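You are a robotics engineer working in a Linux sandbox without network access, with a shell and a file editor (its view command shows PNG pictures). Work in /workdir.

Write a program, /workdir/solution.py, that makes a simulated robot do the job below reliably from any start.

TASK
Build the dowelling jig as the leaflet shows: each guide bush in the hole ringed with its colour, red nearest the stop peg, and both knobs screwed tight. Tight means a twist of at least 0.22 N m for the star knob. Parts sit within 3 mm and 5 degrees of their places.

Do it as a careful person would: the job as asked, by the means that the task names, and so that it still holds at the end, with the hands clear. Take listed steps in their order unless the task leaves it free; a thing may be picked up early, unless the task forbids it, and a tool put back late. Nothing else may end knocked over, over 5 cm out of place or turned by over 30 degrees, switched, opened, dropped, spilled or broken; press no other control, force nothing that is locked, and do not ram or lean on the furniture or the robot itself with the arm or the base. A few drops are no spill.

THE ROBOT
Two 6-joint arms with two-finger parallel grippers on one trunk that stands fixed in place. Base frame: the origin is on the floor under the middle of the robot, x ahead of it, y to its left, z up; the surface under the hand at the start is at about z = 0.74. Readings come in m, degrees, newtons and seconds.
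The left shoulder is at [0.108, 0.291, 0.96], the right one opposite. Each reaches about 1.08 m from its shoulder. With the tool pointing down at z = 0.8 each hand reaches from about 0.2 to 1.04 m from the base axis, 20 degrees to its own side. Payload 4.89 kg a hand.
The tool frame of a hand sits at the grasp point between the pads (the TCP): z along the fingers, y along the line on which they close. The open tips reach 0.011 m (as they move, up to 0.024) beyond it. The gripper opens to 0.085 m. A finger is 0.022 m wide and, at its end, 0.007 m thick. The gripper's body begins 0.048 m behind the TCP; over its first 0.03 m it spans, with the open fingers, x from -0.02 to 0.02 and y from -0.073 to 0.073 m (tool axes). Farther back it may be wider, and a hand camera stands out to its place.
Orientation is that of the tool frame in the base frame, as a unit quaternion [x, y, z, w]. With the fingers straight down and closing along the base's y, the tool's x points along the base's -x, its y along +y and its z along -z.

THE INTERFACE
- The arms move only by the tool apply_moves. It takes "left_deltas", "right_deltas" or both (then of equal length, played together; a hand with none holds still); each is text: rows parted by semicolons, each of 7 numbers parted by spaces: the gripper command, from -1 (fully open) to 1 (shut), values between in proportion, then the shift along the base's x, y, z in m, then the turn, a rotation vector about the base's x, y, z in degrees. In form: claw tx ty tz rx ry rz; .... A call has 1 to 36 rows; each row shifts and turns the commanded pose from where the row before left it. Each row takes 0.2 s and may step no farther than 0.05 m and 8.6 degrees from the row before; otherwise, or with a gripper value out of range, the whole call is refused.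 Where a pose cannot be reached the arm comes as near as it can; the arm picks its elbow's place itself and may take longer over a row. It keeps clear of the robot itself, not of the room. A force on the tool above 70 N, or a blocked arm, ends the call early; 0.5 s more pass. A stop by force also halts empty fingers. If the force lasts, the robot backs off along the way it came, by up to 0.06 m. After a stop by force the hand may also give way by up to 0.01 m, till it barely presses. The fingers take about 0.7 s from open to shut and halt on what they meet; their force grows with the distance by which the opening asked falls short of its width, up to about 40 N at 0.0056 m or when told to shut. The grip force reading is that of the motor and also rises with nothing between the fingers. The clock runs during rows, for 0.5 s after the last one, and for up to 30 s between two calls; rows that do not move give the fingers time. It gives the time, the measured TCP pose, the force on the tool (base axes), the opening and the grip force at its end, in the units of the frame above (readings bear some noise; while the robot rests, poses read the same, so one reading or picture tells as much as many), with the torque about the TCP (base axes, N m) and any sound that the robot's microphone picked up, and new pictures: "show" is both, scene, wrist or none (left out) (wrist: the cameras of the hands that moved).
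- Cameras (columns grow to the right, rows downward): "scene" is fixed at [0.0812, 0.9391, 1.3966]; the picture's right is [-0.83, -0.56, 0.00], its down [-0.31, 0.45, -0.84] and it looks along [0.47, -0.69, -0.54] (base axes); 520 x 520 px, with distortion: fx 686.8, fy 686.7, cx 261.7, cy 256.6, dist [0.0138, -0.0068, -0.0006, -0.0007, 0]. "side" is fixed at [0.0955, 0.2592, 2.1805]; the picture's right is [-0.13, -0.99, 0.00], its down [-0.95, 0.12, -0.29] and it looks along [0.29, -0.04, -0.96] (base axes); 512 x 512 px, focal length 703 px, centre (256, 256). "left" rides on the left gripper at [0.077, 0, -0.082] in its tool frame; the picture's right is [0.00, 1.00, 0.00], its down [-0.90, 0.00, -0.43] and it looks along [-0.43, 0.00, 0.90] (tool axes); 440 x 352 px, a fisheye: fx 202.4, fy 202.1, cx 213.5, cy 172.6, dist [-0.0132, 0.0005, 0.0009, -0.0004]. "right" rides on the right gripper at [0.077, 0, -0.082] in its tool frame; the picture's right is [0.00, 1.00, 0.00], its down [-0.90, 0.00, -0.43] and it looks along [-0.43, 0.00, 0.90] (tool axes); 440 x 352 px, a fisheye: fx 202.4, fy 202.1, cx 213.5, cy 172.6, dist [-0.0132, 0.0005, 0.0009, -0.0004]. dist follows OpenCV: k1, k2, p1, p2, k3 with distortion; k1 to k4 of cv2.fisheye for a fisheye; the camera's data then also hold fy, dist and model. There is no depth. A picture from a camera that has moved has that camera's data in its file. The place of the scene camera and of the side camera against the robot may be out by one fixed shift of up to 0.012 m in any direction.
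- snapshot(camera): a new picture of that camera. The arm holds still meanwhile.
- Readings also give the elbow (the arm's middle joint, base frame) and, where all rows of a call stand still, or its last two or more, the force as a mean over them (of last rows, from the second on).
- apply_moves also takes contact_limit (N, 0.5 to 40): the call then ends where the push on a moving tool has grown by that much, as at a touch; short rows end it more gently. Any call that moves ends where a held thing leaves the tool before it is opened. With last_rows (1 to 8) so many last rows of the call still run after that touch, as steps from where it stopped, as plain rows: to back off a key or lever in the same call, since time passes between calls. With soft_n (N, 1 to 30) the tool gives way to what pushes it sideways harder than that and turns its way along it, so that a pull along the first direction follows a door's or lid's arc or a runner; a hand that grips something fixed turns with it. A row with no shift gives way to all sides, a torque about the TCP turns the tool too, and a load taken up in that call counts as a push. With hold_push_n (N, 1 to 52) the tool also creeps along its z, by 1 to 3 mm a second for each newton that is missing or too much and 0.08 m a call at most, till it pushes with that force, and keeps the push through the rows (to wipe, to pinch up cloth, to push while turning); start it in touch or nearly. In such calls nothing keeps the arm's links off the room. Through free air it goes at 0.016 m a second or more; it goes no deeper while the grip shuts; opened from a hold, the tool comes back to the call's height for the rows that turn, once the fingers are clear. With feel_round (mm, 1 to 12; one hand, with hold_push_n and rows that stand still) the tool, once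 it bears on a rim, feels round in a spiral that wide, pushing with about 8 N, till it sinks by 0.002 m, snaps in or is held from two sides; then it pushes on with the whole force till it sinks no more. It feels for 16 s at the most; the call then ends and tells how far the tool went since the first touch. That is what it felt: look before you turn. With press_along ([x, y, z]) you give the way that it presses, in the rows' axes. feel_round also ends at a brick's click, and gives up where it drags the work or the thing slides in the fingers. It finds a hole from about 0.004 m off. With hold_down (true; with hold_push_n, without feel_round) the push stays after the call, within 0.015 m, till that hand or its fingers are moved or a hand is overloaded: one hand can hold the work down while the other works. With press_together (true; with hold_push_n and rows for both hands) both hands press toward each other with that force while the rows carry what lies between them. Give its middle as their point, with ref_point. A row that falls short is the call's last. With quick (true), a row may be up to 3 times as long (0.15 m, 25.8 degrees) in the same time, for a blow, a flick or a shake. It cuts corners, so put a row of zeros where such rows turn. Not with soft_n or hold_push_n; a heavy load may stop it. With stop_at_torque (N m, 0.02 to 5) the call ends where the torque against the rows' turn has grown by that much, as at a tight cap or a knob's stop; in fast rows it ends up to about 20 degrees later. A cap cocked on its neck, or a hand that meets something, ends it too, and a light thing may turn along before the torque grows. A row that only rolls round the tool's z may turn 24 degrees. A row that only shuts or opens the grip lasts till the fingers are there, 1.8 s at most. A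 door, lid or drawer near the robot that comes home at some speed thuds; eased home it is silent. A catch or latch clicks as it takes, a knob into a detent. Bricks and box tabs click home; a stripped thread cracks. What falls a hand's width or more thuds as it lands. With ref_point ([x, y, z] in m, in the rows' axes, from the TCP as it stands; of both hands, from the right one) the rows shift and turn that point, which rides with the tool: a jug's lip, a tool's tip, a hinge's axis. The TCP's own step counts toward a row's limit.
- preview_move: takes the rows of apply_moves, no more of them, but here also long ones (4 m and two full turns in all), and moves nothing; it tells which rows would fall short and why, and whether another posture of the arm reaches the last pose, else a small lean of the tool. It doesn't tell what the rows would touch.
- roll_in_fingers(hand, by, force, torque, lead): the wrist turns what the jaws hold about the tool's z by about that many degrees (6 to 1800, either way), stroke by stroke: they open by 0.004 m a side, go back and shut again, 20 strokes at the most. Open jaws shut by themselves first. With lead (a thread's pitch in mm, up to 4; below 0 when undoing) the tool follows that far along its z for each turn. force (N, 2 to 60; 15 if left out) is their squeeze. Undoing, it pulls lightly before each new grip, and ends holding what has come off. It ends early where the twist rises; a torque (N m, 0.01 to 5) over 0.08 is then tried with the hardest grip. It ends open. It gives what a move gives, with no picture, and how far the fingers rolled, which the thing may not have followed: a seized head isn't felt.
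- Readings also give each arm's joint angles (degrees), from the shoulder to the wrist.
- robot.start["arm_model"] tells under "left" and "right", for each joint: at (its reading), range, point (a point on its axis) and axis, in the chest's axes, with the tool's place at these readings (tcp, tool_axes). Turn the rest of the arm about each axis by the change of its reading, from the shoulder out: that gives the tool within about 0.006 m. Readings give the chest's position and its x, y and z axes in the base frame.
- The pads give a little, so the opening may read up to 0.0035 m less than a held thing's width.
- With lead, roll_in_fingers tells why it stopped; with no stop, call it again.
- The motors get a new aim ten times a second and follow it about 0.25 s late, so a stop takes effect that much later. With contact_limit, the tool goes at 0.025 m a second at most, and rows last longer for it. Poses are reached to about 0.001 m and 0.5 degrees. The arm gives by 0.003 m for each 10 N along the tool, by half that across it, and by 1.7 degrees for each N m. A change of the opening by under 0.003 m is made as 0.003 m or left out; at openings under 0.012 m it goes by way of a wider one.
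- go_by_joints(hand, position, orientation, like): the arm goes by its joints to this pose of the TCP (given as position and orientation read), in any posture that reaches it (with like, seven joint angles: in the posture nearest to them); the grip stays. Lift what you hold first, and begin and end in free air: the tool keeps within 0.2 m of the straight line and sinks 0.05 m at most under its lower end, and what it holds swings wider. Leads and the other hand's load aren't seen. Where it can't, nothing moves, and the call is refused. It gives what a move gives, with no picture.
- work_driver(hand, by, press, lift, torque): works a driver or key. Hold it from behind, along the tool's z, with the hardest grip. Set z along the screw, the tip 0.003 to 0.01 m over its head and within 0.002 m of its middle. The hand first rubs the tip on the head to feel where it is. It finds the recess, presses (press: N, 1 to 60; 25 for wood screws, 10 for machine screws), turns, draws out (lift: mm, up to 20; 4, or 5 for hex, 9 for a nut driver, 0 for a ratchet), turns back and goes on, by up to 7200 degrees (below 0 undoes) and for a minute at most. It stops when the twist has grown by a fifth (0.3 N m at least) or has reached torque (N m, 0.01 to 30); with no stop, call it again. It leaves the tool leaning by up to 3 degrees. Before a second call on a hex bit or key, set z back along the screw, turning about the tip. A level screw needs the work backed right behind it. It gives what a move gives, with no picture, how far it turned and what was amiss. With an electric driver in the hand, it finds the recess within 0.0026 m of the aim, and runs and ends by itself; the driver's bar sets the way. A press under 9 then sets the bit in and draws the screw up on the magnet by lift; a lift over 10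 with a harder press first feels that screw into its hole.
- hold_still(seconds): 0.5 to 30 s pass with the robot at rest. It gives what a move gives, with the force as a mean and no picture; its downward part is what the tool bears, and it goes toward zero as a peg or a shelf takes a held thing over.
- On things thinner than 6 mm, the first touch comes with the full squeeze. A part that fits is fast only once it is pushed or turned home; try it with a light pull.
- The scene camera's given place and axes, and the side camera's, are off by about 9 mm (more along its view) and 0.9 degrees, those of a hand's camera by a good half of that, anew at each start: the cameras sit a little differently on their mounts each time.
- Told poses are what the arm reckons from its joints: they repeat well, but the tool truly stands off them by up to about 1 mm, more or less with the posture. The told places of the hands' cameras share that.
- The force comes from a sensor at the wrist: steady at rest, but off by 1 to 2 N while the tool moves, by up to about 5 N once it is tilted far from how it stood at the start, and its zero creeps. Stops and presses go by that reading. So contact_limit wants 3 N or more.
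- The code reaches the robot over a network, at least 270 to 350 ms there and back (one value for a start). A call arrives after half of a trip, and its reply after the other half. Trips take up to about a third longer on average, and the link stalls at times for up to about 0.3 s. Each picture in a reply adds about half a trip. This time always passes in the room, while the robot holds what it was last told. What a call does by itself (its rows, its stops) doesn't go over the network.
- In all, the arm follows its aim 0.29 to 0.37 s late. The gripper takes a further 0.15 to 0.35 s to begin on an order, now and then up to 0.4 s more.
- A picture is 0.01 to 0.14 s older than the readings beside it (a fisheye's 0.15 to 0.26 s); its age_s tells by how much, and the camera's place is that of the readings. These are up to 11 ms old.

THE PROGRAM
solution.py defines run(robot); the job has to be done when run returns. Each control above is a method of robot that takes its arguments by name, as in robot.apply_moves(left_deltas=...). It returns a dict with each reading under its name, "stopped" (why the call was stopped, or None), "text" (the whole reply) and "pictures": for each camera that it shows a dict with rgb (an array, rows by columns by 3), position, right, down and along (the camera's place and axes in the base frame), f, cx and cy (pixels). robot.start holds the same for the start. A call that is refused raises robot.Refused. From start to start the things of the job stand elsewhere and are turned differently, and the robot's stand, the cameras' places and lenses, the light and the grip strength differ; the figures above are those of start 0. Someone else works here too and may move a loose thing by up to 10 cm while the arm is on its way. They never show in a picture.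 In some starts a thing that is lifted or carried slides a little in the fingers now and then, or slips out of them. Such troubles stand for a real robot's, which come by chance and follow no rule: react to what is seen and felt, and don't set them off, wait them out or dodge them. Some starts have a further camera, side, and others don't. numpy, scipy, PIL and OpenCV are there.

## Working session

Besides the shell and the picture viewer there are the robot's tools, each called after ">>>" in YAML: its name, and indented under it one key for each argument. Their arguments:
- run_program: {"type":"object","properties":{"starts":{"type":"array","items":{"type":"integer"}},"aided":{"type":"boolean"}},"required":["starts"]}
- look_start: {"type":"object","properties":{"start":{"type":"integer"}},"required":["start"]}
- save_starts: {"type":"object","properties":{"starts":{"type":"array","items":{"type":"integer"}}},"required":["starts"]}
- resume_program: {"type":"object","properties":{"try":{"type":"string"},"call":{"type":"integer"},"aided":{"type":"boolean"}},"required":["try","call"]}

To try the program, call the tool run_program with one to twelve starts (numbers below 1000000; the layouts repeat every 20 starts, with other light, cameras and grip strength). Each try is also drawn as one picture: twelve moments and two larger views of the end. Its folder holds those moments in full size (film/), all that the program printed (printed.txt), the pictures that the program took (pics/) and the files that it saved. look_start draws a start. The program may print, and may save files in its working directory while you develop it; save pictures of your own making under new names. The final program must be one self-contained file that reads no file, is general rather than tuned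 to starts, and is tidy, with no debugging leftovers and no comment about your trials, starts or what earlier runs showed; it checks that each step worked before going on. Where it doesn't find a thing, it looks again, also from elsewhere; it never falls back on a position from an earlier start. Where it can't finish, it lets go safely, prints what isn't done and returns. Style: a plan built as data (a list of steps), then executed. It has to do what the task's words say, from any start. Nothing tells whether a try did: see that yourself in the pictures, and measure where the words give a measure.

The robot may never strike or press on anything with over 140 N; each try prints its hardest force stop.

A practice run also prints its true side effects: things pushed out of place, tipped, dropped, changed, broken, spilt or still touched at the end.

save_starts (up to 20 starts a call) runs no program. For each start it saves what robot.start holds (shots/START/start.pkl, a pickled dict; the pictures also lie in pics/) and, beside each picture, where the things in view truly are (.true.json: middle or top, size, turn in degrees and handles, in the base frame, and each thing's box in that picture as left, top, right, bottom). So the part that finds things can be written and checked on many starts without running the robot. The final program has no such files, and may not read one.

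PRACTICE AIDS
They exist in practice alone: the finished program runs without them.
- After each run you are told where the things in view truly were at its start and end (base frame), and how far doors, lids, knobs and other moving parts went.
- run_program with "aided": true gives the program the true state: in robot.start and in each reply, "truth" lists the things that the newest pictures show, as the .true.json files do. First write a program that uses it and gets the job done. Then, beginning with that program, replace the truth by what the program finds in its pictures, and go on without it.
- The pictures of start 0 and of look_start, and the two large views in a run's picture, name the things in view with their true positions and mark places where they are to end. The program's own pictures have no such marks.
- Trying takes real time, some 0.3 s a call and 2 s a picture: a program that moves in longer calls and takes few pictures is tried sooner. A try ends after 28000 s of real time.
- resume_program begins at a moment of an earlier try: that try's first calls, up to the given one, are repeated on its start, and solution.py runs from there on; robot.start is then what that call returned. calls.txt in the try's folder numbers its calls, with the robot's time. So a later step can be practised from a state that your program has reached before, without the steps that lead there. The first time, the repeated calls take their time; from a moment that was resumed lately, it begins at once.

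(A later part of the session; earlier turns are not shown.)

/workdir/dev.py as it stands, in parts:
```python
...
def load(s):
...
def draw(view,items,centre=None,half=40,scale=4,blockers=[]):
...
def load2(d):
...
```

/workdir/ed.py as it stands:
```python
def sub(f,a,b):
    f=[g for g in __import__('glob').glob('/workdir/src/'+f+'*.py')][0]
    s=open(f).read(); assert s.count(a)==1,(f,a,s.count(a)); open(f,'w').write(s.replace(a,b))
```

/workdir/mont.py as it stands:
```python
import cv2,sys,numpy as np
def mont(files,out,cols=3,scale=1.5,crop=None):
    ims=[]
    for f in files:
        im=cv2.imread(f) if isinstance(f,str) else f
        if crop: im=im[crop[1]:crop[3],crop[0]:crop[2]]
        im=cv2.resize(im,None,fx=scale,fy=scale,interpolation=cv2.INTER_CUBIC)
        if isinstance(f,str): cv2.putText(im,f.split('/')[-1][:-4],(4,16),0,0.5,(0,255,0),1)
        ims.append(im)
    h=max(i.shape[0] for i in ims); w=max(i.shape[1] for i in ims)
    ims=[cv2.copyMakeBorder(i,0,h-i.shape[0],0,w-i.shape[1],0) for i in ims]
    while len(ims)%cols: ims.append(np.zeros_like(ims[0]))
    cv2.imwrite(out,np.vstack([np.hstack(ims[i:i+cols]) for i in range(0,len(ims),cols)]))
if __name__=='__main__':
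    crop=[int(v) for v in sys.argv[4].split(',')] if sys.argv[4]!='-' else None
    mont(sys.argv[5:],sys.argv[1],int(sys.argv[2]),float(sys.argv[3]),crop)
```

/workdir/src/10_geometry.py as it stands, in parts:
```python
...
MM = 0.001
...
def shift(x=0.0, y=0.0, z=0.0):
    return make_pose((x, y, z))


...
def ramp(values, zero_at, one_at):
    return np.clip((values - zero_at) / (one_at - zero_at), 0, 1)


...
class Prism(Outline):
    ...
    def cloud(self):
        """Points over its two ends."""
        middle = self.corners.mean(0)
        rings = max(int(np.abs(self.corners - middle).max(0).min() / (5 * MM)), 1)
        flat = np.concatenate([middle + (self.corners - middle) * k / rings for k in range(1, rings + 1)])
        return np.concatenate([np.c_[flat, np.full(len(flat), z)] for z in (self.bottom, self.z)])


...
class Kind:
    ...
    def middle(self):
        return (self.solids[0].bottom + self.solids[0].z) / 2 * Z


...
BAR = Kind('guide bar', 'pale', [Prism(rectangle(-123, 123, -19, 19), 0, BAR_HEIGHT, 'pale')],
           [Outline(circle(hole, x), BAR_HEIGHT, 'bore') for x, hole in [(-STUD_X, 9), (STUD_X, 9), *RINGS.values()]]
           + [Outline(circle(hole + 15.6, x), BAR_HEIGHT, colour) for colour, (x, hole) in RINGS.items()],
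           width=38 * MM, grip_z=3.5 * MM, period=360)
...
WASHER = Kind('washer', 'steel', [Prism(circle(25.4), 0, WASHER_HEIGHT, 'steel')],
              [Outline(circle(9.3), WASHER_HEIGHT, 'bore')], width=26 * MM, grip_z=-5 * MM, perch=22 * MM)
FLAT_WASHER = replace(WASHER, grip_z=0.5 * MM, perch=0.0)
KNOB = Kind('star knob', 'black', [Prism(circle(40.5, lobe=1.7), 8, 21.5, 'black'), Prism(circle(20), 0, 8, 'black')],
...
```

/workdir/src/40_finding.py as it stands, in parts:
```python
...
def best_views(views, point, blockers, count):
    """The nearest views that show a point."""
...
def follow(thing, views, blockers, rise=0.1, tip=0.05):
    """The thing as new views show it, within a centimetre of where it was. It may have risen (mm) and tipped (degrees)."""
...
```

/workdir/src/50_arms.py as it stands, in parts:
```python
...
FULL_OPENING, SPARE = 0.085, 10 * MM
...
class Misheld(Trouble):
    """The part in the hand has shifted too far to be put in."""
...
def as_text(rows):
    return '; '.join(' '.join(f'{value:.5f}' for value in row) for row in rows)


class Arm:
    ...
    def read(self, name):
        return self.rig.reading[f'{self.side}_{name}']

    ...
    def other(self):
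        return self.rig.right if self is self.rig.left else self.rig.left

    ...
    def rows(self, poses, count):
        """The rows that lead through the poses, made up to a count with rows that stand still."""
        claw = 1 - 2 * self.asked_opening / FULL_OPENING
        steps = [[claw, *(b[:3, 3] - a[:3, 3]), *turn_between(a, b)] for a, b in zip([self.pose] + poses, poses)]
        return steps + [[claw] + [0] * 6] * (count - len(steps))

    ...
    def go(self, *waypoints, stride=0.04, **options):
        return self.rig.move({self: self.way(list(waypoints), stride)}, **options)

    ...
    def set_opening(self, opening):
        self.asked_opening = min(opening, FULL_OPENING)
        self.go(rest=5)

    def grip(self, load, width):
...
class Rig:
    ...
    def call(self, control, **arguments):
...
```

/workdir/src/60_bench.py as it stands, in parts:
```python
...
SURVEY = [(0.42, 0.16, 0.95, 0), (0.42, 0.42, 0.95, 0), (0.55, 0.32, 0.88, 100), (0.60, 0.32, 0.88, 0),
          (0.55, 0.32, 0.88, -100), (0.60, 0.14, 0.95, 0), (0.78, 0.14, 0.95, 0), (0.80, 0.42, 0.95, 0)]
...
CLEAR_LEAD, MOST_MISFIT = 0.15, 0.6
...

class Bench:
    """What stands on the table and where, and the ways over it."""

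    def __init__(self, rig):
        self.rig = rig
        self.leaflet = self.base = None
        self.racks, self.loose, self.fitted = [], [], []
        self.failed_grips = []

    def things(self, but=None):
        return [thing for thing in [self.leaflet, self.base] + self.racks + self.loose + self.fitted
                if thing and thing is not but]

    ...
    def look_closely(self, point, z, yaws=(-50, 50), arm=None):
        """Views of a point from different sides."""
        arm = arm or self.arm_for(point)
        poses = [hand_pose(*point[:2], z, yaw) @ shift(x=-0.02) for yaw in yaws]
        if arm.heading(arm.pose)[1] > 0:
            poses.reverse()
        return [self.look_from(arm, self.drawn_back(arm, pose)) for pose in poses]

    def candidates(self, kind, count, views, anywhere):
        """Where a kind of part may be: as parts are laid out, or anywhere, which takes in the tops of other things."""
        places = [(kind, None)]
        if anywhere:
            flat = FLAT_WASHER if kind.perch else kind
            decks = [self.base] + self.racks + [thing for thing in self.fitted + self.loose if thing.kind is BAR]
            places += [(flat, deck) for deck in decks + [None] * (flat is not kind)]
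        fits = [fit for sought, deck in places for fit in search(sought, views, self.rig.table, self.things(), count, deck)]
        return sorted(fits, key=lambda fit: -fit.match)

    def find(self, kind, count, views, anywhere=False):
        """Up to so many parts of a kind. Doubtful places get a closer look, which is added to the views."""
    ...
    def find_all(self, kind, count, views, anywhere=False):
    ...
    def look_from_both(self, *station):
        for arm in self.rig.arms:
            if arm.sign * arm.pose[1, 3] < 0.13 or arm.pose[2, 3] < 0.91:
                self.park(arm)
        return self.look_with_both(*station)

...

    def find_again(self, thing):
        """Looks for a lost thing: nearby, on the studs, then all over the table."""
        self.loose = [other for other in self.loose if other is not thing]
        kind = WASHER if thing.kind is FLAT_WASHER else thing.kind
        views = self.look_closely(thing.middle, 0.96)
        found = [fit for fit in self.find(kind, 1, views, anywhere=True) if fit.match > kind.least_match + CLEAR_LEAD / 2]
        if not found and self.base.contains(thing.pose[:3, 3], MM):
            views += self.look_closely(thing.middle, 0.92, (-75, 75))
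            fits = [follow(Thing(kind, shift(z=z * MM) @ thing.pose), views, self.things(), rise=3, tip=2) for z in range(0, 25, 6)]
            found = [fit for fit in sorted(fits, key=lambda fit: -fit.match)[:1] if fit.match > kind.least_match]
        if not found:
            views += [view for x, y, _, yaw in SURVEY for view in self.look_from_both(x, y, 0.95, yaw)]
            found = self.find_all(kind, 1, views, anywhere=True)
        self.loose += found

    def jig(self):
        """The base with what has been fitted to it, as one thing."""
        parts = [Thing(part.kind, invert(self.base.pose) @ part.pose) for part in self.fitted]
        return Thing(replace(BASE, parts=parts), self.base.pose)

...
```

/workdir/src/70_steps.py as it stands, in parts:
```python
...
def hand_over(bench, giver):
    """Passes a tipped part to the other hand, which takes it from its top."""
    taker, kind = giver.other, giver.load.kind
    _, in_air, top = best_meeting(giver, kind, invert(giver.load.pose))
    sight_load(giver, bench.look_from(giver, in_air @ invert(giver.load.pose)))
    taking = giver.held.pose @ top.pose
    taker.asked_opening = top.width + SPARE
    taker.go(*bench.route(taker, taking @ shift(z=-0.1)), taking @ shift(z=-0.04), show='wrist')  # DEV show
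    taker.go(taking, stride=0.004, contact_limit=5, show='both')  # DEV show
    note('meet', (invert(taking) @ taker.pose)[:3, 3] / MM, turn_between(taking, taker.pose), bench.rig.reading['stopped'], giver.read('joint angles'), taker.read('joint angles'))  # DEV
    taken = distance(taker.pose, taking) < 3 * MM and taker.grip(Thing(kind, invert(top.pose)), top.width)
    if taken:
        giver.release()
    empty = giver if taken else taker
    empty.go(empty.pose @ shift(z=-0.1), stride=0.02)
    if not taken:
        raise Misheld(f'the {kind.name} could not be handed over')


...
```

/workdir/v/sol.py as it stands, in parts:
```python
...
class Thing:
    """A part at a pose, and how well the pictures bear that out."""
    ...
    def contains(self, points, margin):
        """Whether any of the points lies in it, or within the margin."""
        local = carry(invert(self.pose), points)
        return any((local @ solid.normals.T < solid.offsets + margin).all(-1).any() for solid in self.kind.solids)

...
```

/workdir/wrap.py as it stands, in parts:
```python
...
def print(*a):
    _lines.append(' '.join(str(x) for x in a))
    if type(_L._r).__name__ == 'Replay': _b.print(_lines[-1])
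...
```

```bash
cd /workdir; cat runs/015_start127/out.txt | cut -c1-260
```

```text
  leaflets [0.22 0.23 0.22 0.23 0.2  0.13]
  leaflets [0.47 0.21 0.21 0.26 0.17 0.13]
misfits (np.float32(0.305361), np.float32(0.3419312))
leaflet 0.8108906294253005 [0.81 0.07 0.74] [ 0.36 -0.52  0.93 -0.52  0.93  0.64  0.36  0.64]
base [(0.59, array([686.97, 113.91, 751.5 ]), 0)]
guide bar [(0.76, array([683.45, 371.39, 749.  ]), 0)]
fence [(0.75, array([470.88, 122.68, 766.  ]), 0)]
red bush [(0.84, array([485.65, 435.16, 760.  ]), 0)]
yellow bush [(0.95, array([716.92, 441.94, 760.  ]), 0)]
blue bush [(0.85, array([540.98,  -4.64, 760.  ]), 0)]
washer [(0.63, array([ 470.24, -236.59,  763.5 ]), 0), (0.55, array([ 470.23, -172.31,  763.5 ]), 0)]
spacer [(0.71, array([ 528.31, -336.24,  756.75]), 0), (0.71, array([631.7 , -74.98, 756.75]), 0)]
star knob [(0.74, array([ 562.36, -131.67,  754.75]), 0), (0.65, array([407.16, -22.33, 754.75]), 0)]
stop peg [(0.84, array([555.27, 230.58, 765.  ]), 0)]
FIRST KNOB 11 37.3
  hold cost 0.17 right -25 [ 0.    0.   26.45] 46
  seen 0.69 [-0.17  0.47] 0
  seen 0.61 [0.16 0.18] 0
  at [-0.33  0.25  0.25] None
  grip 0.0355 20.3
star knob [(0.75, array([ 719.97, -428.12,  746.75]), 180)]
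  again [(0.7, array([ 719.88, -427.97,  746.75]), 180), (0.28, array([394.05,  30.79, 757.82]), 46)]
FOUND star knob 0.7 [ 719.88 -427.97  746.75] 180 true (array([ 720., -429.,  751.]), 180)
  hold cost 0.17 right -27 [  0.    -0.   -18.06] 30
  seen 0.61 [-0.11  0.17] 180
  seen 0.60 [ 0.5  -0.52] 180
  at [ 0.06  0.25 -0.34] None
  grip 0.0199 20.6
  load 0.36 [-0.    0.08 -0.21] [0.01 0.02 0.34] 0.0199
  meet [-0.98 -0.25  0.32] [-0.33 -0.1  -0.36] None [3.9, 30.0, 0.0, 135.9, 256.2, 29.0, 30.4] [7.3, 28.3, 0.0, 89.8, 28.2, 18.1, -90.3]
  grip 0.0367 20.6
  load 0.59 [ 0.08 -0.21  3.84] [-0.01 -0.07 -0.01] 0.0355
HELD star knob err [ 1.33 -0.18 -2.29] tilt 0
star knob [(0.75, array([539.97,  88.12, 754.75]), 0)]
  again [(0.74, array([539.73,  88.33, 754.75]), 0), (0.25, array([472.48, 147.72, 758.25]), 90)]
PUT star knob 0 true (array([540.,  89., 751.]), 0)
SECOND KNOB 51 205.4
  hold cost 0.22 left -6 [ 0.    0.   26.45] 46
  seen 0.79 [ 0.26 -0.03] 0
  seen 0.67 [-0.3   0.16] 0
  at [-0.7   0.22  0.55] None
  grip 0.0353 20.9
star knob [(0.63, array([ 549.41, -104.25,  754.75]), 0)]
  again [(0.64, array([ 549.45, -104.49,  754.75]), 0), (0.33, array([723.  , 187.56, 781.82]), 46)]
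FOUND star knob 0.64 [ 549.45 -104.49  754.75] 0 true (array([ 549., -105.,  751.]), 0)
  hold cost 0.17 right 10 [ 0.    0.   26.45] 46
  seen 0.52 [-0.41  0.48] 0
  seen 0.54 [ 0.01 -0.27] 0
  at [-0.45  0.03 -0.65] None
  grip 0.0353 20.8
  load 0.61 [0.02 0.77 0.51] [ 0.04 -0.06 -0.63] 0.0353
HELD star knob err [ 0.86 -0.64 -0.7 ] tilt 1
star knob [(0.72, array([ 570.63, -180.53,  754.75]), 0)]
  again [(0.73, array([ 570.43, -180.72,  754.75]), 0), (0.43, array([470.13, 170.26, 757.82]), 46)]
PUT star knob 0 true (array([ 570., -181.,  751.]), 0)
RED BUSH 82 358.2
  hold cost 0.00 left -5 [ 0.    0.   40.11] 29
  seen 0.87 [-0.09  0.36] 0
  seen 0.90 [-0.17  0.17] 0
  at [-0.44  0.42  0.01] None
  grip 0.0187 20.6
red bush [(0.55, array([475.91, 444.07, 749.2 ]), 90)]
  again [(0.59, array([474.21, 444.71, 749.2 ]), 90)]
FOUND red bush 0.59 [474.21 444.71 749.2 ] 90 true (array([480., 440., 750.]), 90)
  hold cost 0.12 left 123 [ 0.   17.61  1.  ] 22
  seen 0.60 [-0.2  -1.07] 90
  seen 0.66 [-0.05  0.36] 90
  at [ 0.73 -0.27 -0.39] None
  grip 0.0115 21.3
  load 0.87 [0.02 0.02 0.55] [ 0.   -0.03  0.58] 0.0115
  meet [-0.19 -0.19 -0.35] [ 0.1  -0.17 -0.14] None [9.8, 13.7, 0.0, 127.0, 150.4, 46.0, -76.3] [14.7, 15.2, 0.0, 124.0, 154.6, 46.8, 21.0]
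  grip 0.0185 20.9
  load 0.72 [-0.07  0.46  1.34] [0.03 0.   0.  ] 0.0185
HELD red bush err [ 0.61 -0.8  -0.75] tilt 1
red bush [(0.83, array([ 540.33, -240.52,  760.  ]), 0)]
  again [(0.81, array([ 540.35, -240.36,  760.  ]), 0)]
PUT red bush 0 true (array([ 540., -241.,  753.]), 0)
BLUE BUSH 118 497.2
  hold cost 0.00 right -4 [ 0.    0.   39.83] 35
  seen 0.87 [0.37 1.19] 0
  seen 0.94 [-0.4  -0.07] 0
  at [ 0.05 -0.17  0.03] None
  grip 0.0247 20.9
blue bush [(0.49, array([ 676.21, -492.14,  752.2 ]), 90)]
  again [(0.5, array([ 676.58, -492.76,  752.2 ]), 90)]
FOUND blue bush 0.5 [ 676.58 -492.76  752.2 ] 90 true (array([ 673., -487.,  752.]), 77)
  hold cost 0.10 right -45 [ 0.   14.65  1.  ] 28
  seen 0.53 [-0.39  0.54] 90
  seen 0.58 [-0.21  0.  ] 90
  at [ 1.01  0.17 -0.15] None
  grip 0.0175 21.1
  load 0.53 [-0.08  0.09 -1.32] [0.   0.01 1.02] 0.0175
  meet [-1.17  0.25 -0.37] [-0.07 -0.06 -0.23] None [10.1, 14.3, 0.0, 127.0, 151.6, 46.1, -75.5] [14.5, 15.5, 0.0, 122.2, 150.2, 46.2, 18.4]
  grip 0.0259 20.5
  load 0.55 [-0.05  0.06  1.67] [-0.01  0.01  0.  ] 0.0259
HELD blue bush err [ 0.85  2.14 -1.79] tilt 13
blue bush [(0.91, array([535.11,  89.16, 760.  ]), 0)]
  again [(0.89, array([535.05,  89.27, 760.  ]), 0)]
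PUT blue bush 0 true (array([535.,  90., 753.]), 0)
FIRST SPACER 152 619.5
  hold cost 0.00 right 38 [ 0.   0.  45.6] 40
  seen 0.78 [-0.   -0.29] 0
  seen 0.73 [-0.34  0.4 ] 0
  at [-0.08  0.23  0.4 ] None
  grip 0.03 20.8
spacer [(0.88, array([360.27,  92.07, 755.  ]), 90)]
  again [(0.55, array([ 698.26, -463.88,  755.  ]), 90), (0.22, array([ 366.38, -271.55,  756.75]), 0)]
FOUND spacer 0.55 [ 698.26 -463.88  755.  ] 90 true (array([ 698., -464.,  755.]), 90)
  hold cost 0.12 right 135 [ 0.  11.6  1. ] 40
  seen 0.66 [-0.33  0.18] 90
  seen 0.74 [-0.34  0.19] 90
  at [-0.3  -0.38  0.7 ] None
  grip 0.0293 21.1
  load 0.74 [-0.11  0.01 -0.62] [-0.    0.02  1.09] 0.0293
  meet [-0.57  0.52  0.24] [-0.06 -0.05 -0.33] None [10.1, 15.1, 0.0, 127.2, 152.4, 46.0, -75.6] [14.4, 15.5, 0.0, 122.3, 150.0, 46.1, 18.5]
  grip 0.0295 20.8
  load 0.69 [ 0.04 -0.01  3.45] [-0.04 -0.08  0.03] 0.0295
HELD spacer err [ 0.44 -0.39 -2.36] tilt 1
spacer [(0.85, array([479.17, 358.24, 756.75]), 0)]
  again [(0.84, array([479.16, 358.62, 756.75]), 0), (0.28, array([641.01, 377.85, 773.  ]), 90)]
PUT spacer 0 true (array([479., 359., 757.]), 0)
STOP PEG 189 757.5
  hold cost 0.09 left -83 [ 0.    0.   43.06] 30
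  seen 0.98 [0.28 0.3 ] 0
  seen 0.98 [ 0.45 -0.31] 0
  at [ 0.53 -0.2   0.36] None
  grip 0.0199 20.1
stop peg [(0.84, array([487.09, -28.18, 750.  ]), 90)]
  again [(0.86, array([487.02, -28.26, 750.  ]), 90), (0.64, array([349.26, 458.27, 750.  ]), 90)]
FOUND stop peg 0.86 [487.02 -28.26 750.  ] 90 true (array([494., -29., 750.]), 90)
  hold cost 0.13 right 145 [ 0.   17.11  1.  ] 22
  seen 0.95 [-0.2  -0.34] 90
  seen 0.92 [0.13 0.14] 90
  at [-0.77 -0.8  -0.19] None
  grip 0.0115 20.7
  load 0.36 [-0.05  0.02 -3.05] [-0.    0.01  0.39] 0.0115
  meet [-0.46  1.08 -0.1 ] [ 0.07 -0.05  0.33] None [9.7, 14.0, 0.0, 127.0, 150.7, 46.0, -76.5] [14.7, 15.5, 0.0, 123.4, 153.6, 46.8, 20.7]
  grip 0.0197 20.9
  load 0.76 [ 0.01 -0.14  1.11] [ 0.02 -0.05  0.  ] 0.0197
HELD stop peg err [ 0.4   0.29 -0.92] tilt 2
stop peg [(0.97, array([510.85, 209.06, 765.  ]), 0)]
  again [(0.96, array([510.72, 209.11, 765.  ]), 0), (0.68, array([685.97, 369.6 , 768.5 ]), 180)]
PUT stop peg 0 true (array([511., 210., 758.]), 0)
FIRST WASHER 224 909.7
  hold cost 0.00 right 27 [ 0.    0.   18.78] 36
  seen 0.54 [1.06 0.45] 0
  seen 0.69 [-0.84  0.09] 0
  at [-0.01 -0.2  -0.42] None
  grip 0.0247 21.3
washer [(0.9, array([ 649.43, -418.56,  741.5 ]), 0)]
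  again [(0.91, array([ 649.36, -418.49,  741.5 ]), 0), (0.4, array([ 484.71, -165.4 ,  763.5 ]), 0)]
FOUND washer 0.91 [ 649.36 -418.49  741.5 ] 0 true (array([ 649., -419.,  741.]), 0)
  hold cost 0.00 right -2 [ 0.    0.   24.28] 36
  seen 0.93 [0.31 0.13] 0
  seen 0.93 [0.28 0.09] 0
  at [-0.08 -0.11 -0.81] None
  grip 0.0 11.4
Trouble: the washer could not be gripped.
washer [(0.9, array([ 649.66, -419.35,  741.5 ]), 0)]
  again [(0.9, array([ 649.51, -419.16,  741.5 ]), 0), (0.43, array([ 485.63, -244.94,  763.5 ]), 0)]
FOUND washer 0.9 [ 649.51 -419.16  741.5 ] 0 true (array([ 649., -420.,  741.]), 0)
  hold cost 0.00 right 43 [ 0.    0.   24.28] 36
  seen 0.94 [0.44 0.55] 0
  seen 0.89 [-0.26  0.18] 0
  at [ 0.3  -0.14  0.48] None
  grip 0.0257 21.3
  load 0.62 [-0.03  0.11  0.25] [-0.    0.01  0.  ] 0.0257
HELD washer err [ 1.14 -0.41 -0.75] tilt 0
washer [(0.9, array([ 540.55, -120.09,  741.5 ]), 0)]
  again [(0.86, array([ 540.53, -120.06,  741.5 ]), 0), (0.58, array([436.68, 151.29, 763.5 ]), 0)]
PUT washer 0 true (array([ 540., -121.,  741.]), 0)
done
```

```bash
cd /workdir; cat runs/015_start128/out.txt | cut -c1-260 | sed -n '/FIRST KNOB/,$p'
```

```text
FIRST KNOB 10 32.8
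  hold cost 0.17 right 66 [ 0.    0.   26.45] 46
  seen 0.75 [-0.44 -0.6 ] 0
  seen 0.69 [ 0.05 -0.08] 0
  at [ 0.35 -0.54  0.35] None
  grip 0.0357 29.2
star knob [(0.56, array([ 544.7 , -381.64,  757.82]), 46)]
  again [(0.61, array([ 544.31, -381.8 ,  757.82]), 46), (0.31, array([461.42, 135.53, 757.82]), 46)]
FOUND star knob 0.61 [ 544.31 -381.8   757.82] 46 true (array([ 546., -379.,  754.]), 48)
  hold cost 1.76 right -110 [ 0.    0.   26.05] 50
  seen 0.73 [0.32 0.35] 46
  seen 0.72 [ 0.58 -0.13] 46
  at [0.1  0.58 0.19] None
  grip 0.0409 29.7
  load 0.68 [-0.12  0.14  0.26] [0.01 0.08 0.54] 0.0409
HELD star knob err [-0.78 -0.17  0.57] tilt 2
star knob [(0.77, array([ 569.94, -209.74,  754.75]), 0)]
  again [(0.76, array([ 570.11, -209.6 ,  754.75]), 0), (0.33, array([694.58,  11.79, 781.82]), 46)]
PUT star knob 0 true (array([ 571., -209.,  751.]), 0)
SECOND KNOB 39 184.7
  hold cost 0.17 right -11 [ 0.    0.   26.45] 46
  seen 0.68 [0.09 0.14] 0
  seen 0.60 [-0.14  0.35] 0
  at [-0.64 -0.06 -0.35] None
  grip 0.0351 29.3
star knob [(0.71, array([ 626.82, -322.21,  757.82]), 46)]
  again [(0.68, array([ 626.76, -322.07,  757.82]), 46), (0.22, array([397.51,  17.85, 746.75]), 180)]
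FOUND star knob 0.68 [ 626.76 -322.07  757.82] 46 true (array([ 630., -320.,  754.]), 50)
  hold cost 1.55 right -155 [ 0.    0.   26.05] 50
  seen 0.80 [1.3 0.5] 46
  seen 0.74 [-0.08  0.09] 46
  at [0.1  0.17 0.19] None
  grip 0.0409 29.7
  load 0.68 [-0.11  0.01 -0.3 ] [-0.01  0.12  0.45] 0.0409
HELD star knob err [-1.64 -0.3   1.25] tilt 3
star knob [(0.77, array([ 569.83, -208.66,  754.75]), 0)]
  again [(0.77, array([ 569.97, -208.42,  754.75]), 0), (0.31, array([694.66,  12.9 , 781.82]), 46)]
PUT star knob 0 true (array([ 570., -208.,  751.]), 0)
RED BUSH 67 312.0
  hold cost 0.00 right 7 [ 0.    0.   40.11] 29
  seen 0.89 [ 0.17 -0.11] 0
  seen 0.93 [-0.18 -0.15] 0
  at [0.41 0.09 0.81] None
  grip 0.0188 29.7
red bush [(0.62, array([ 654.6 , -366.99,  749.2 ]), 90)]
  again [(0.55, array([ 654.83, -366.92,  749.2 ]), 90)]
FOUND red bush 0.55 [ 654.83 -366.92  749.2 ] 90 true (array([ 651., -361.,  749.]), 77)
  hold cost 0.10 right -44 [ 0.   17.61  1.  ] 22
  seen 0.46 [-0.43  0.41] 90
  seen 0.47 [ 0.5  -0.36] 90
  at [ 0.35  0.46 -0.19] None
  grip 0.0119 29.8
  load 0.73 [-0.04  0.09  2.18] [ 0.   -0.01  1.7 ] 0.0119
  meet [-0.09  0.54  0.28] [-0.16  0.02 -0.04] None [9.8, 13.7, 0.0, 126.7, 149.9, 46.1, -76.2] [14.2, 15.7, 0.0, 122.1, 149.2, 45.7, 18.2]
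  grip 0.02 29.4
  load 0.76 [-0.02  0.06 -0.22] [-0.   -0.01 -0.  ] 0.0197
HELD red bush err [-0.47  0.38  0.72] tilt 8
red bush [(0.86, array([597.36, 211.34, 760.  ]), 0)]
  again [(0.87, array([597.53, 211.32, 760.  ]), 0)]
PUT red bush 0 true (array([598., 210., 753.]), 0)
BLUE BUSH 101 439.7
  hold cost 0.00 left 3 [ 0.    0.   39.83] 35
  seen 0.88 [ 0.34 -0.09] 0
  seen 0.92 [0.43 0.26] 0
  at [-0.1   0.04 -0.27] None
  grip 0.0244 29.9
blue bush [(0.89, array([535.68, 405.93, 745.7 ]), 180)]
  again [(0.91, array([535.86, 406.26, 745.7 ]), 180)]
FOUND blue bush 0.91 [535.86 406.26 745.7 ] 180 true (array([536., 406., 753.]), 180)
  hold cost 0.00 left 15 [  0.    -0.   -12.15] 28
  seen 0.90 [0.07 0.3 ] 180
  seen 0.90 [0.5  0.28] 180
  at [-0.57 -0.15 -0.14] None
  grip 0.018 29.3
  load 0.48 [-0.    0.08  0.2 ] [ 0.01 -0.    0.  ] 0.018
  meet [ 0.11  0.06 -0.07] [-0.07  0.14 -0.06] None [3.6, 29.5, 0.0, 136.3, 256.0, 28.6, 29.9] [7.2, 27.7, 0.0, 90.5, 28.6, 17.8, -89.7]
  grip 0.0249 30.0
  load 0.86 [ 0.   -0.16  0.71] [ 0.   -0.01  0.  ] 0.0249
HELD blue bush err [ 0.66 -0.44 -1.14] tilt 1
blue bush [(0.89, array([ 539.99, -271.94,  760.  ]), 0)]
  again [(0.88, array([ 540.05, -271.89,  760.  ]), 0)]
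PUT blue bush 0 true (array([ 541., -272.,  753.]), 0)
FIRST SPACER 140 565.9
  hold cost 0.00 right -7 [ 0.   0.  45.6] 40
  seen 0.76 [-0.26 -0.02] 0
  seen 0.73 [-0.21  0.16] 0
  at [-0.25  0.33  0.59] None
  grip 0.0293 29.6
spacer [(0.82, array([ 611.05, -397.29,  756.75]), 0)]
  again [(0.83, array([ 611.57, -397.46,  756.75]), 0), (0.19, array([445.16,  97.68, 756.75]), 0)]
FOUND spacer 0.83 [ 611.57 -397.46  756.75] 0 true (array([ 612., -397.,  757.]), 0)
  hold cost 0.00 right -3 [ 0.   0.  45.6] 40
  seen 0.73 [-0.26  0.46] 0
  seen 0.65 [0.02 0.09] 0
  at [-0.05 -0.27 -0.2 ] None
  grip 0.0299 29.9
  load 0.65 [-0.05  0.    0.28] [ 0.02 -0.04 -0.07] 0.0299
HELD spacer err [-1.11 -0.3  -0.39] tilt 0
spacer [(0.8, array([ 539.21, -149.24,  756.75]), 0)]
  again [(0.82, array([ 539.59, -149.14,  756.75]), 0), (0.15, array([ 613.92, -137.69,  756.75]), 0)]
PUT spacer 0 true (array([ 540., -149.,  757.]), 0)
STOP PEG 182 681.6
  hold cost 0.04 left -69 [ 0.    0.   43.06] 30
  seen 0.96 [0.58 0.06] 0
  seen 0.97 [-0.02  0.09] 0
  at [-0.13  0.16 -0.24] None
  grip 0.02 30.0
stop peg [(0.86, array([553.95, 486.91, 750.  ]), 90)]
  again [(0.83, array([554.08, 486.61, 750.  ]), 90), (0.51, array([670.9 , 430.34, 768.  ]), 90)]
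FOUND stop peg 0.83 [554.08 486.61 750.  ] 90 true (array([559., 492., 750.]), 90)
  hold cost 0.13 left -154 [ 0.   17.11  1.  ] 22
  seen 0.91 [ 0.47 -0.41] 90
  seen 0.96 [0.   0.39] 90
  at [ 0.04 -0.16 -0.29] None
  grip 0.0116 30.2
  load 0.47 [-0.03  0.01 -0.59] [-0.    0.02  0.3 ] 0.0116
  meet [-0.24 -0.33  0.16] [ 0.11 -0.24  0.27] None [9.5, 14.0, 0.0, 127.1, 150.5, 45.8, -76.7] [14.8, 15.4, 0.0, 123.1, 152.9, 46.8, 20.1]
  grip 0.0197 29.7
  load 0.84 [-0.14 -0.07  0.11] [ 0.01 -0.09  0.  ] 0.0197
HELD stop peg err [ 0.55 -0.33 -1.02] tilt 1
stop peg [(0.99, array([510.14, -90.98, 765.  ]), 0)]
  again [(0.99, array([510.31, -90.99, 765.  ]), 0), (0.37, array([ 458.94, -155.17,  765.  ]), 0)]
PUT stop peg 0 true (array([511., -91., 758.]), 0)
FIRST WASHER 217 828.3
  hold cost 0.00 right 27 [ 0.    0.   18.78] 36
  seen 0.60 [-0.09  0.24] 0
  seen 0.77 [0.52 0.12] 0
  at [-0.58  0.35  0.48] None
  grip 0.0249 29.5
washer [(0.94, array([ 647.7 , -390.76,  741.5 ]), 0)]
  again [(0.93, array([ 647.95, -390.62,  741.5 ]), 0), (0.65, array([416.16, 166.15, 741.5 ]), 0)]
FOUND washer 0.93 [ 647.95 -390.62  741.5 ] 0 true (array([ 648., -390.,  741.]), 0)
  hold cost 0.00 right -5 [ 0.    0.   24.28] 36
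  seen 0.94 [0.57 0.09] 0
  seen 0.95 [ 0.07 -0.06] 0
  at [ 0.62  0.03 -0.22] None
Trouble: (outer) a move was stopped: stopped in row 3 (right hand): the held thing left the tool; the commanded pose is now the measured one.
done
```

```bash
cd /workdir; python3 - <<'E'
import pickle, numpy as np
L = pickle.load(open('runs/015_start128/log.pkl','rb'))
for n,kw,r in L[-3:]:
    print(n, {k:(str(v)[:60]) for k,v in kw.items()}, r['stopped'], r['right_grip_width'], r['right_grasp_force'], r['right_position'], r['right_force'])
E
grep -h -A2 'meet' runs/01[34]_*/out.txt | cut -c1-90 | grep -v '^--' | head -40
```

```text
apply_moves {'show': 'wrist', 'right_deltas': '0.15294 0.00006 0.00018 -0.02506 -0.00758 -0.05673 0.02426; '} None 0.0357 0.1 [0.6482, -0.3907, 0.7715] [0.0, -1.0, 0.5]
apply_moves {'show': 'none', 'right_deltas': '0.15294 0.00019 0.00005 -0.00361 -0.00754 -0.05666 0.02426; ', 'contact_limit': '5'} None 0.0357 0.1 [0.648, -0.3904, 0.7645] [0.0, -1.0, 0.6]
apply_moves {'show': 'none', 'right_deltas': '1.00000 0.00000 0.00000 0.00000 0.00000 0.00000 0.00000; 1.0'} stopped in row 3 (right hand): the held thing left the tool; the commanded pose is now the measured one 0.0 19.9 [0.6483, -0.3906, 0.7668] [-0.9, -1.6, 2.2]
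  meet [-0.93 -0.82 -0.1 ] [0.   0.17 0.19] None [9.6, 14.3, 0.0, 127.0, 150.7, 45.7, -76.
  grip 0.0196 32.6
  load 0.85 [-0.1  -0.1   1.46] [ 0.01 -0.04  0.  ] 0.0196
```

```bash
cd /workdir; grep -h -A2 'meet' runs/*/out.txt | cut -c1-90 | grep -E 'load|grip' | head -30; cat ed.py; cat stat.sh
```

```text
  grip 0.0221 39.9
  load 0.87 [0.   0.12 0.78] [ 0.02 -1.57 -0.3 ] 0.0221
  grip 0.0195 36.5
  load 0.55 [-0.09  0.73  0.  ] [ 0.03  0.   -0.  ] 0.0195
  grip 0.0196 31.8
  load 0.79 [-0.06 -0.03 -0.07] [ 0.   -0.04  0.  ] 0.0196
  grip 0.0223 31.6
  load 0.89 [-0.06 -0.3   0.11] [-0.03 -1.18 -0.11] 0.0221
  grip 0.0197 32.8
  load 0.76 [-0.06  0.17  1.17] [-0.03 -0.02 -0.  ] 0.0197
  grip 0.0221 33.2
  load 0.83 [6.56 0.18 0.05] [ 0.02 -0.29  0.26] 0.0221
  grip 0.0196 32.6
  load 0.85 [-0.1  -0.1   1.46] [ 0.01 -0.04  0.  ] 0.0196
  grip 0.0367 20.6
  load 0.59 [ 0.08 -0.21  3.84] [-0.01 -0.07 -0.01] 0.0355
  grip 0.0185 20.9
  load 0.72 [-0.07  0.46  1.34] [0.03 0.   0.  ] 0.0185
  grip 0.0259 20.5
  load 0.55 [-0.05  0.06  1.67] [-0.01  0.01  0.  ] 0.0259
  grip 0.0295 20.8
  load 0.69 [ 0.04 -0.01  3.45] [-0.04 -0.08  0.03] 0.0295
  grip 0.0197 20.9
  load 0.76 [ 0.01 -0.14  1.11] [ 0.02 -0.05  0.  ] 0.0197
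  grip 0.02 29.4
  load 0.76 [-0.02  0.06 -0.22] [-0.   -0.01 -0.  ] 0.0197
  grip 0.0249 30.0
  load 0.86 [ 0.   -0.16  0.71] [ 0.   -0.01  0.  ] 0.0249
  grip 0.0197 29.7
  load 0.84 [-0.14 -0.07  0.11] [ 0.01 -0.09  0.  ] 0.0197
def sub(f,a,b):
    f=[g for g in __import__('glob').glob('/workdir/src/'+f+'*.py')][0]
    s=open(f).read(); assert s.count(a)==1,(f,a,s.count(a)); open(f,'w').write(s.replace(a,b))
for r in runs/$1*; do echo ${r#runs/} $(grep -E "^(  seen|  placed|  load)" $r/out.txt | awk '{k=$1; if(!(k in m)||$2<m[k])m[k]=$2} END{for(k in m)printf "%s %s ",k,m[k]}') felt $(grep -c felt $r/out.txt) again $(grep -c again $r/out.txt) off $(grep placed $r/out.txt | awk '{print $NF}' | sort -n | tail -1) jig $(grep "  jig" $r/out.txt | awk '{print $2}' | sort -n | head -2) findjig $(grep -c find_jig $r/out.txt); done
```

```bash
cd /workdir; cat dev.py; cat t7.py
```

```text
import glob,pickle,os,sys,types,numpy as np,cv2,time
from mont import mont
src=''.join(open(f).read() for f in sorted(glob.glob('/workdir/src/[0-9]*.py')))
open('/workdir/v/sol.py','w').write(src)
sys.path.insert(0,'/workdir/v')
from sol import *
import sol
np.set_printoptions(precision=2,suppress=True,linewidth=170)
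CAMR=Rotation.from_euler('xyz',[-25.52,0,90],degrees=True).as_matrix()
TAB=[None]
def mkview(r,h,mount):
    tool=make_pose(r[h+'_position'],Rotation.from_quat(r[h+'_orientation']).as_matrix())
    v=View(r['pictures'][h],tool,r[h+'_grip_width'],mount,TAB[0]); v.tag=r.get('tag'); v.hand=h; return v
def load(s):
    l=pickle.load(open(glob.glob(f'/workdir/runs/00[78]_start{s}')[0]+'/log.pkl','rb'))
    f=f'/workdir/v/cal2_{s}.pkl'
    if os.path.exists(f): M=pickle.load(open(f,'rb'))
    else:
        M={}
        for h in('left','right'):
            t=time.time()
            M[h],q=calibrate([mkview(r,h,np.zeros(6)) for r in l if r.get('tag') in('cal','survey')])
            old=pickle.load(open(f'/workdir/v/cal{s}.pkl','rb'))[h]
            print(s,h,(M[h]-old)/np.repeat((MM,DEG),3),round(q,2),round(time.time()-t,1))
        pickle.dump(M,open(f,'wb'))
    T=[]
    for r in l:
        for t in r.get('truth',[]):
            if not any(o['name']==t['name'] and np.linalg.norm(np.array(o['centre'])-t['centre'])<0.01 for o in T): T.append(t)
    return [mkview(r,h,M[h]) for r in l[1:] for h in('left','right') if h in r['pictures']],T
KIND={'black jig base':BASE,'stop peg':PEG,'cherry fence':FENCE,'red guide bush':RED,'yellow guide bush':YELLOW,'blue guide bush':BLUE,'maple guide bar':BAR,'walnut spacer':SPACER,'wide washer':WASHER,'star knob':KNOB}
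def true_pose(t): return flat_pose(*t['centre'][:2],t['foot_top_z'][0],t['yaw'])
def draw(view,items,centre=None,half=40,scale=4,blockers=[]):
    im=view.rgb[...,::-1].astype(np.uint8)
    c=view.project(np.array(centre)) if centre is not None else np.array([220,176])
    hx,hy=(half,half) if centre is not None else (220,176)
    A=np.array([[scale,0,(hx-c[0])*scale],[0,scale,(hy-c[1])*scale]],float)
    out=cv2.warpAffine(im,A,(int(2*hx*scale),int(2*hy*scale)),flags=cv2.INTER_CUBIC)
    for kind,pose in items:
        for name,P,S in visible_edges(kind,pose,view,blockers):
            for p in view.project(P)@A[:,:2].T+A[:,2]:
                cv2.circle(out,(int(round(p[0]*16)),int(round(p[1]*16))),14,(0,255,0),-1,cv2.LINE_AA,4)
    return out
def readlog(d):
    L=pickle.load(open(glob.glob(f'/workdir/runs/{d}')[0]+'/log.pkl','rb'))
    for _,_,r in L:
        for p in r['pictures'].values(): p['rgb']=cv2.imdecode(p['rgb'],1)
    return L
def truth_of(layout):
    return load(20+layout%20)[1]
def load2(d):
    TAB[0]=None; L=readlog(d); P=[r for n,k,r in L[1:] if len(r['pictures'])==2][:9]
    f=f"/workdir/v/cal3_{d.replace('*','')}.pkl"
    if os.path.exists(f): M=pickle.load(open(f,'rb'))
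    else:
        M={h:calibrate([mkview(r,h,np.zeros(6)) for r in P[1:]])[0] for h in('left','right')}; pickle.dump(M,open(f,'wb'))
    V=[mkview(r,h,M[h]) for r in P for h in('left','right')]
    TAB[0]=table_top(V)
    for v in V: v.refer_to(TAB[0])
    return V,L[0][2].get('truth') and all_truth(L[:10]) or truth_of(int(d.split('start')[1])),M,L
def all_truth(L):
    T=[]
    for _,_,r in L:
        for t in r.get('truth',[]):
            if not any(o['name']==t['name'] and np.linalg.norm(np.array(o['centre'])-t['centre'])<0.01 for o in T): T.append(t)
    return T
from dev import *
d=sys.argv[1]; a,b=int(sys.argv[2]),int(sys.argv[3])
L=readlog(d); ims=[]
for i,(n,k,r) in enumerate(L):
    if a<=i<=b:
        for h,p in r['pictures'].items():
            im=p['rgb'][...,::-1].copy()
            cv2.putText(im,f'{i} {h} z={r[h+"_position"][2]:.3f}',(60,20),0,0.6,(0,255,255),2)
            ims.append(im)
n=4
while len(ims)%n: ims.append(ims[0]*0)
cv2.imwrite('v/m.png',np.vstack([np.hstack(ims[i:i+n]) for i in range(0,len(ims),n)]))
print(len(ims))
```

```bash
cd /workdir; cat > t23.py <<'E'
from dev import *
out=[]
for d,pt in (('015_start127',(436.68,151.29,763.5)),('015_start128',(416.16,166.15,741.5)),('015_start127',(685.97,369.6,768.5)),('015_start127',(349.26,458.27,750))):
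    V,T,M,L=load2(d)
    p=np.array(pt)*MM
    for v in best_views(V,p,[],2):
        out.append(draw(v,[(FLAT_WASHER,shift(*p))],p,half=50,scale=3))
cv2.imwrite('v/m.png',np.vstack([np.hstack(out[:4]),np.hstack(out[4:])]))
E
python3 t23.py
```

```text
(no output)
```

View /workdir/v/m.png

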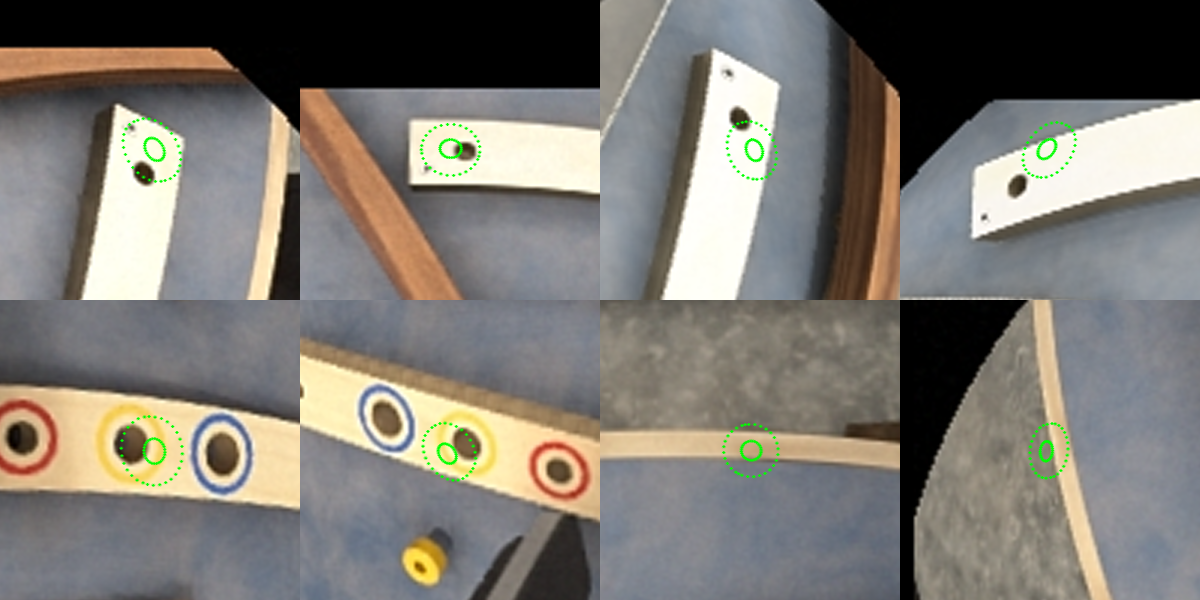

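```bash
cd /workdir; grep -h Trouble runs/*/out.txt | sort | uniq -c | sort -rn | head -30; grep -l "not where it was" runs/*/out.txt runs/*/printed.txt 2>/dev/null | head
```

```text
     18 Trouble: the fence does not go home.
     11 Trouble: the spacer is not where it was.
      7 Trouble: the stop peg could not be gripped.
      7 Trouble: the fence could not be gripped.
      7 Trouble: no star knob is to be seen.
      5 Trouble: the jig is not to be seen.
      3 Trouble: the second knob does not go in.
      2 Trouble: the star knob does not come tight.
      2 Trouble: the star knob could not be gripped.
      2 Trouble: the jig is not where it was.
      1 Trouble: the yellow bush is not where it was.
      1 Trouble: the yellow bush does not go home.
      1 Trouble: the washer is not where it was.
      1 Trouble: the washer could not be gripped.
      1 Trouble: the stop peg is not where it was.
      1 Trouble: the star knob slipped out of the fingers.
      1 Trouble: the star knob is not where it was.
      1 Trouble: the red bush is not where it was.
      1 Trouble: the guide bar slipped out of the fingers.
      1 Trouble: the blue bush slipped out of the fingers.
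      1 Trouble: (outer) a move was stopped: stopped in row 3 (right hand): the held thing left the tool; the commanded pose is now the measured one.
      1 <run_path>.Trouble: the jig is not where it was
      1     raise Trouble('the jig is not where it was')
runs/010_start48/out.txt
runs/011_start78/out.txt
runs/012_start80/out.txt
runs/012_start82/out.txt
runs/012_start91/out.txt
runs/013_start101/out.txt
runs/013_start106/out.txt
runs/014_start116/out.txt
runs/014_start119/out.txt
runs/010_start48/printed.txt
```

```bash
cd /workdir; for f in runs/01[0-4]*/out.txt; do grep -A3 -B2 "not where it was" $f | grep -v "^  jig" | cut -c1-170 | head -7 | sed "s|^|$(echo $f | cut -c6-17) |"; done | head -80
```

```text
010_start48/     seat = line_up(bench, step, arm)
010_start48/   File "solution.py", line 1125, in line_up
010_start48/     raise Trouble('the jig is not where it was')
010_start48/ <run_path>.Trouble: the jig is not where it was
010_start48/ 
011_start78/   seen 0.95 [ 0.38 -0.03] 0
011_start78/   seen 0.02 [ 7.57 10.27] 0
011_start78/ Trouble: the yellow bush is not where it was.
011_start78/ yellow bush [(0.98, array([425.91, 303.54, 760.  ]), 0)]
011_start78/   hold cost 0.07 left
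011_start78/   seen 0.97 [-0.18 -0.01] 0
011_start78/ --
012_start80/   seen 0.97 [-0.03 -0.06] 0
012_start80/   seen 0.00 [-10.04  -9.95] 0
012_start80/ Trouble: the stop peg is not where it was.
012_start80/ stop peg [(0.87, array([425.25, 546.3 , 750.  ]), 90)]
012_start80/   hold cost 0.11 left
012_start80/   seen 0.93 [-0.36  0.19] 90
012_start82/   seen 0.87 [ 0.56 -0.36] 0
012_start82/   seen 0.02 [-0.91  6.06] 0
012_start82/ Trouble: the red bush is not where it was.
012_start82/ red bush [(0.8, array([264.08, 164.49, 760.  ]), 0)]
012_start82/   hold cost 0.00 left
012_start82/   seen 0.90 [ 0.41 -0.17] 0
012_start91/   hold cost 0.00 right
012_start91/   seen 0.33 [-3.31 -6.59] 0
012_start91/ Trouble: the spacer is not where it was.
012_start91/ spacer [(0.81, array([566.96, -53.98, 756.3 ]), 6)]
012_start91/   hold cost 0.00 right
012_start91/   seen 0.57 [-0.78  0.29] 6
012_start91/ --
013_start101   seen 0.53 [-0.29  0.2 ] 0
013_start101   seen 0.04 [ 11.78 -10.14] 0
013_start101 Trouble: the spacer is not where it was.
013_start101 spacer [(0.6, array([ 464.3 , -371.01,  756.75]), 0)]
013_start101   hold cost 0.00 right 28
013_start101   seen 0.54 [-0.43  0.79] 0
013_start101   seen 0.39 [-0.56 -0.01] 0
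013_start106   seen 0.70 [-0.19 -0.02] 0
013_start106   seen 0.31 [-0.09  0.11] 0
013_start106 Trouble: the spacer is not where it was.
013_start106 spacer [(0.75, array([ 366.62, -245.23,  756.75]), 0)]
013_start106   hold cost 0.00 right 5
013_start106   seen 0.68 [-0.33  0.29] 0
013_start106   seen 0.34 [ 0.51 -0.83] 0
014_start116   seen 0.76 [0.08 0.45] 0
014_start116   seen 0.00 [ 5.97 -9.84] 0
014_start116 Trouble: the star knob is not where it was.
014_start116 star knob [(0.76, array([ 616.18, -371.46,  754.75]), 0)]
014_start116   hold cost 0.00 right 5
014_start116   seen 0.82 [-0.05 -0.15] 0
014_start119   seen 0.68 [-0.16  0.  ] 0
014_start119   seen 0.04 [ 9.66 -9.06] 0
014_start119 Trouble: the spacer is not where it was.
014_start119 spacer [(0.71, array([607.59, -97.23, 756.75]), 0)]
014_start119   hold cost 0.00 right -6
014_start119   seen 0.64 [-0.39  0.08] 0
```

```bash
cd /workdir; f=$(grep -l "washer is not where" runs/*/out.txt); echo $f; grep -A6 -B4 "washer is not where" $f | cut -c1-200
python3 - <<'E'
from ed import sub
sub('10', "FLAT_WASHER = replace(WASHER, grip_z=0.5 * MM, perch=0.0)", "FLAT_WASHER = replace(WASHER, grip_z=-1.5 * MM, perch=0.0)")
sub('50', """        self.asked_opening = min(opening, FULL_OPENING)
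        self.go(rest=5)
""", """        self.asked_opening = min(opening, FULL_OPENING)
        self.rig.call('apply_moves', **{f'{self.side}_deltas': as_text(self.rows([], 5))})
""")
sub('70', """    if not taken:
        raise Misheld(f'the {kind.name} could not be handed over')""", """    if not taken or taker.opening > top.width + 0.6 * MM:
        raise Misheld(f'the {kind.name} was not handed over squarely')""")
s=open('src/60_bench.py').read()
a=s.index('    def find_again'); b=s.index('    def jig(self)')
s=s[:a]+'''    def find_again(self, thing):
        """Looks for a lost thing near its last place, all over the table, and over its seat if it was on the jig."""
        def promise(fit):
            failures = sum(np.linalg.norm(tool[:2, 3] - fit.middle[:2]) < 0.02 for tool in self.failed_grips)
            return fit.match - 0.1 * failures - CLEAR_LEAD * ramp(np.linalg.norm(fit.middle - thing.middle), 0, 0.3)

        self.loose = [other for other in self.loose if other is not thing]
        kind = WASHER if thing.kind is FLAT_WASHER else thing.kind
        views = self.look_closely(thing.middle, 0.96)
        views += [view for x, y, _, yaw in SURVEY for view in self.look_from_both(x, y, 0.95, yaw)]
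        found = self.find(kind, 2, views, anywhere=True)
        if any(other.contains(thing.cloud(), 2 * MM) for other in [self.base] + self.fitted):
            near = self.look_closely(thing.middle, 0.92, (-75, 75))
            raised = [Thing(unperched(kind), shift(z=z * MM) @ thing.pose) for z in range(0, 25, 6)]
            fits = [follow(guess, near, self.things(), rise=3, tip=2) for guess in raised]
            found += [fit for fit in fits if fit.match > kind.least_match]
        self.loose.append(max(found or self.find_all(kind, 1, views, anywhere=True), key=promise))

'''+s[b:]
s=s.replace('''            flat = FLAT_WASHER if kind.perch else kind
            decks = [self.base] + self.racks + [thing for thing in self.fitted + self.loose if thing.kind is BAR]
            places += [(flat, deck) for deck in decks + [None] * (flat is not kind)]
''','''            decks = [self.base] + self.racks + [thing for thing in self.fitted + self.loose if thing.kind is BAR]
            places += [(unperched(kind), deck) for deck in decks + [None] * (kind.perch > 0)]
''')
s=s.replace('''class Bench:
''','''def unperched(kind):
    return FLAT_WASHER if kind is WASHER else kind


class Bench:
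''')
open('src/60_bench.py','w').write(s)
E
```

```text
runs/012_start91/out.txt
  placed 0.74 [-0.58  0.48  0.17] 0.8
SECOND WASHER 146 543.6
  hold cost 0.00 right
  seen 0.00 [-10. -10.] 0
Trouble: the washer is not where it was.
washer [(0.73, array([ 570.2 , -187.14,  763.5 ]), 0), (0.73, array([ 570.61, -187.67,  759.5 ]), 0)]
  again [(0.68, array([ 570.45, -187.05,  763.5 ]), 0), (0.68, array([ 570.54, -187.04,  763.5 ]), 0)]
  hold cost 0.00 right
  seen 0.85 [-0.07  0.2 ] 0
  seen 0.96 [-0.01  0.49] 0
  at [-0.81 -0.15 -0.21] None
```

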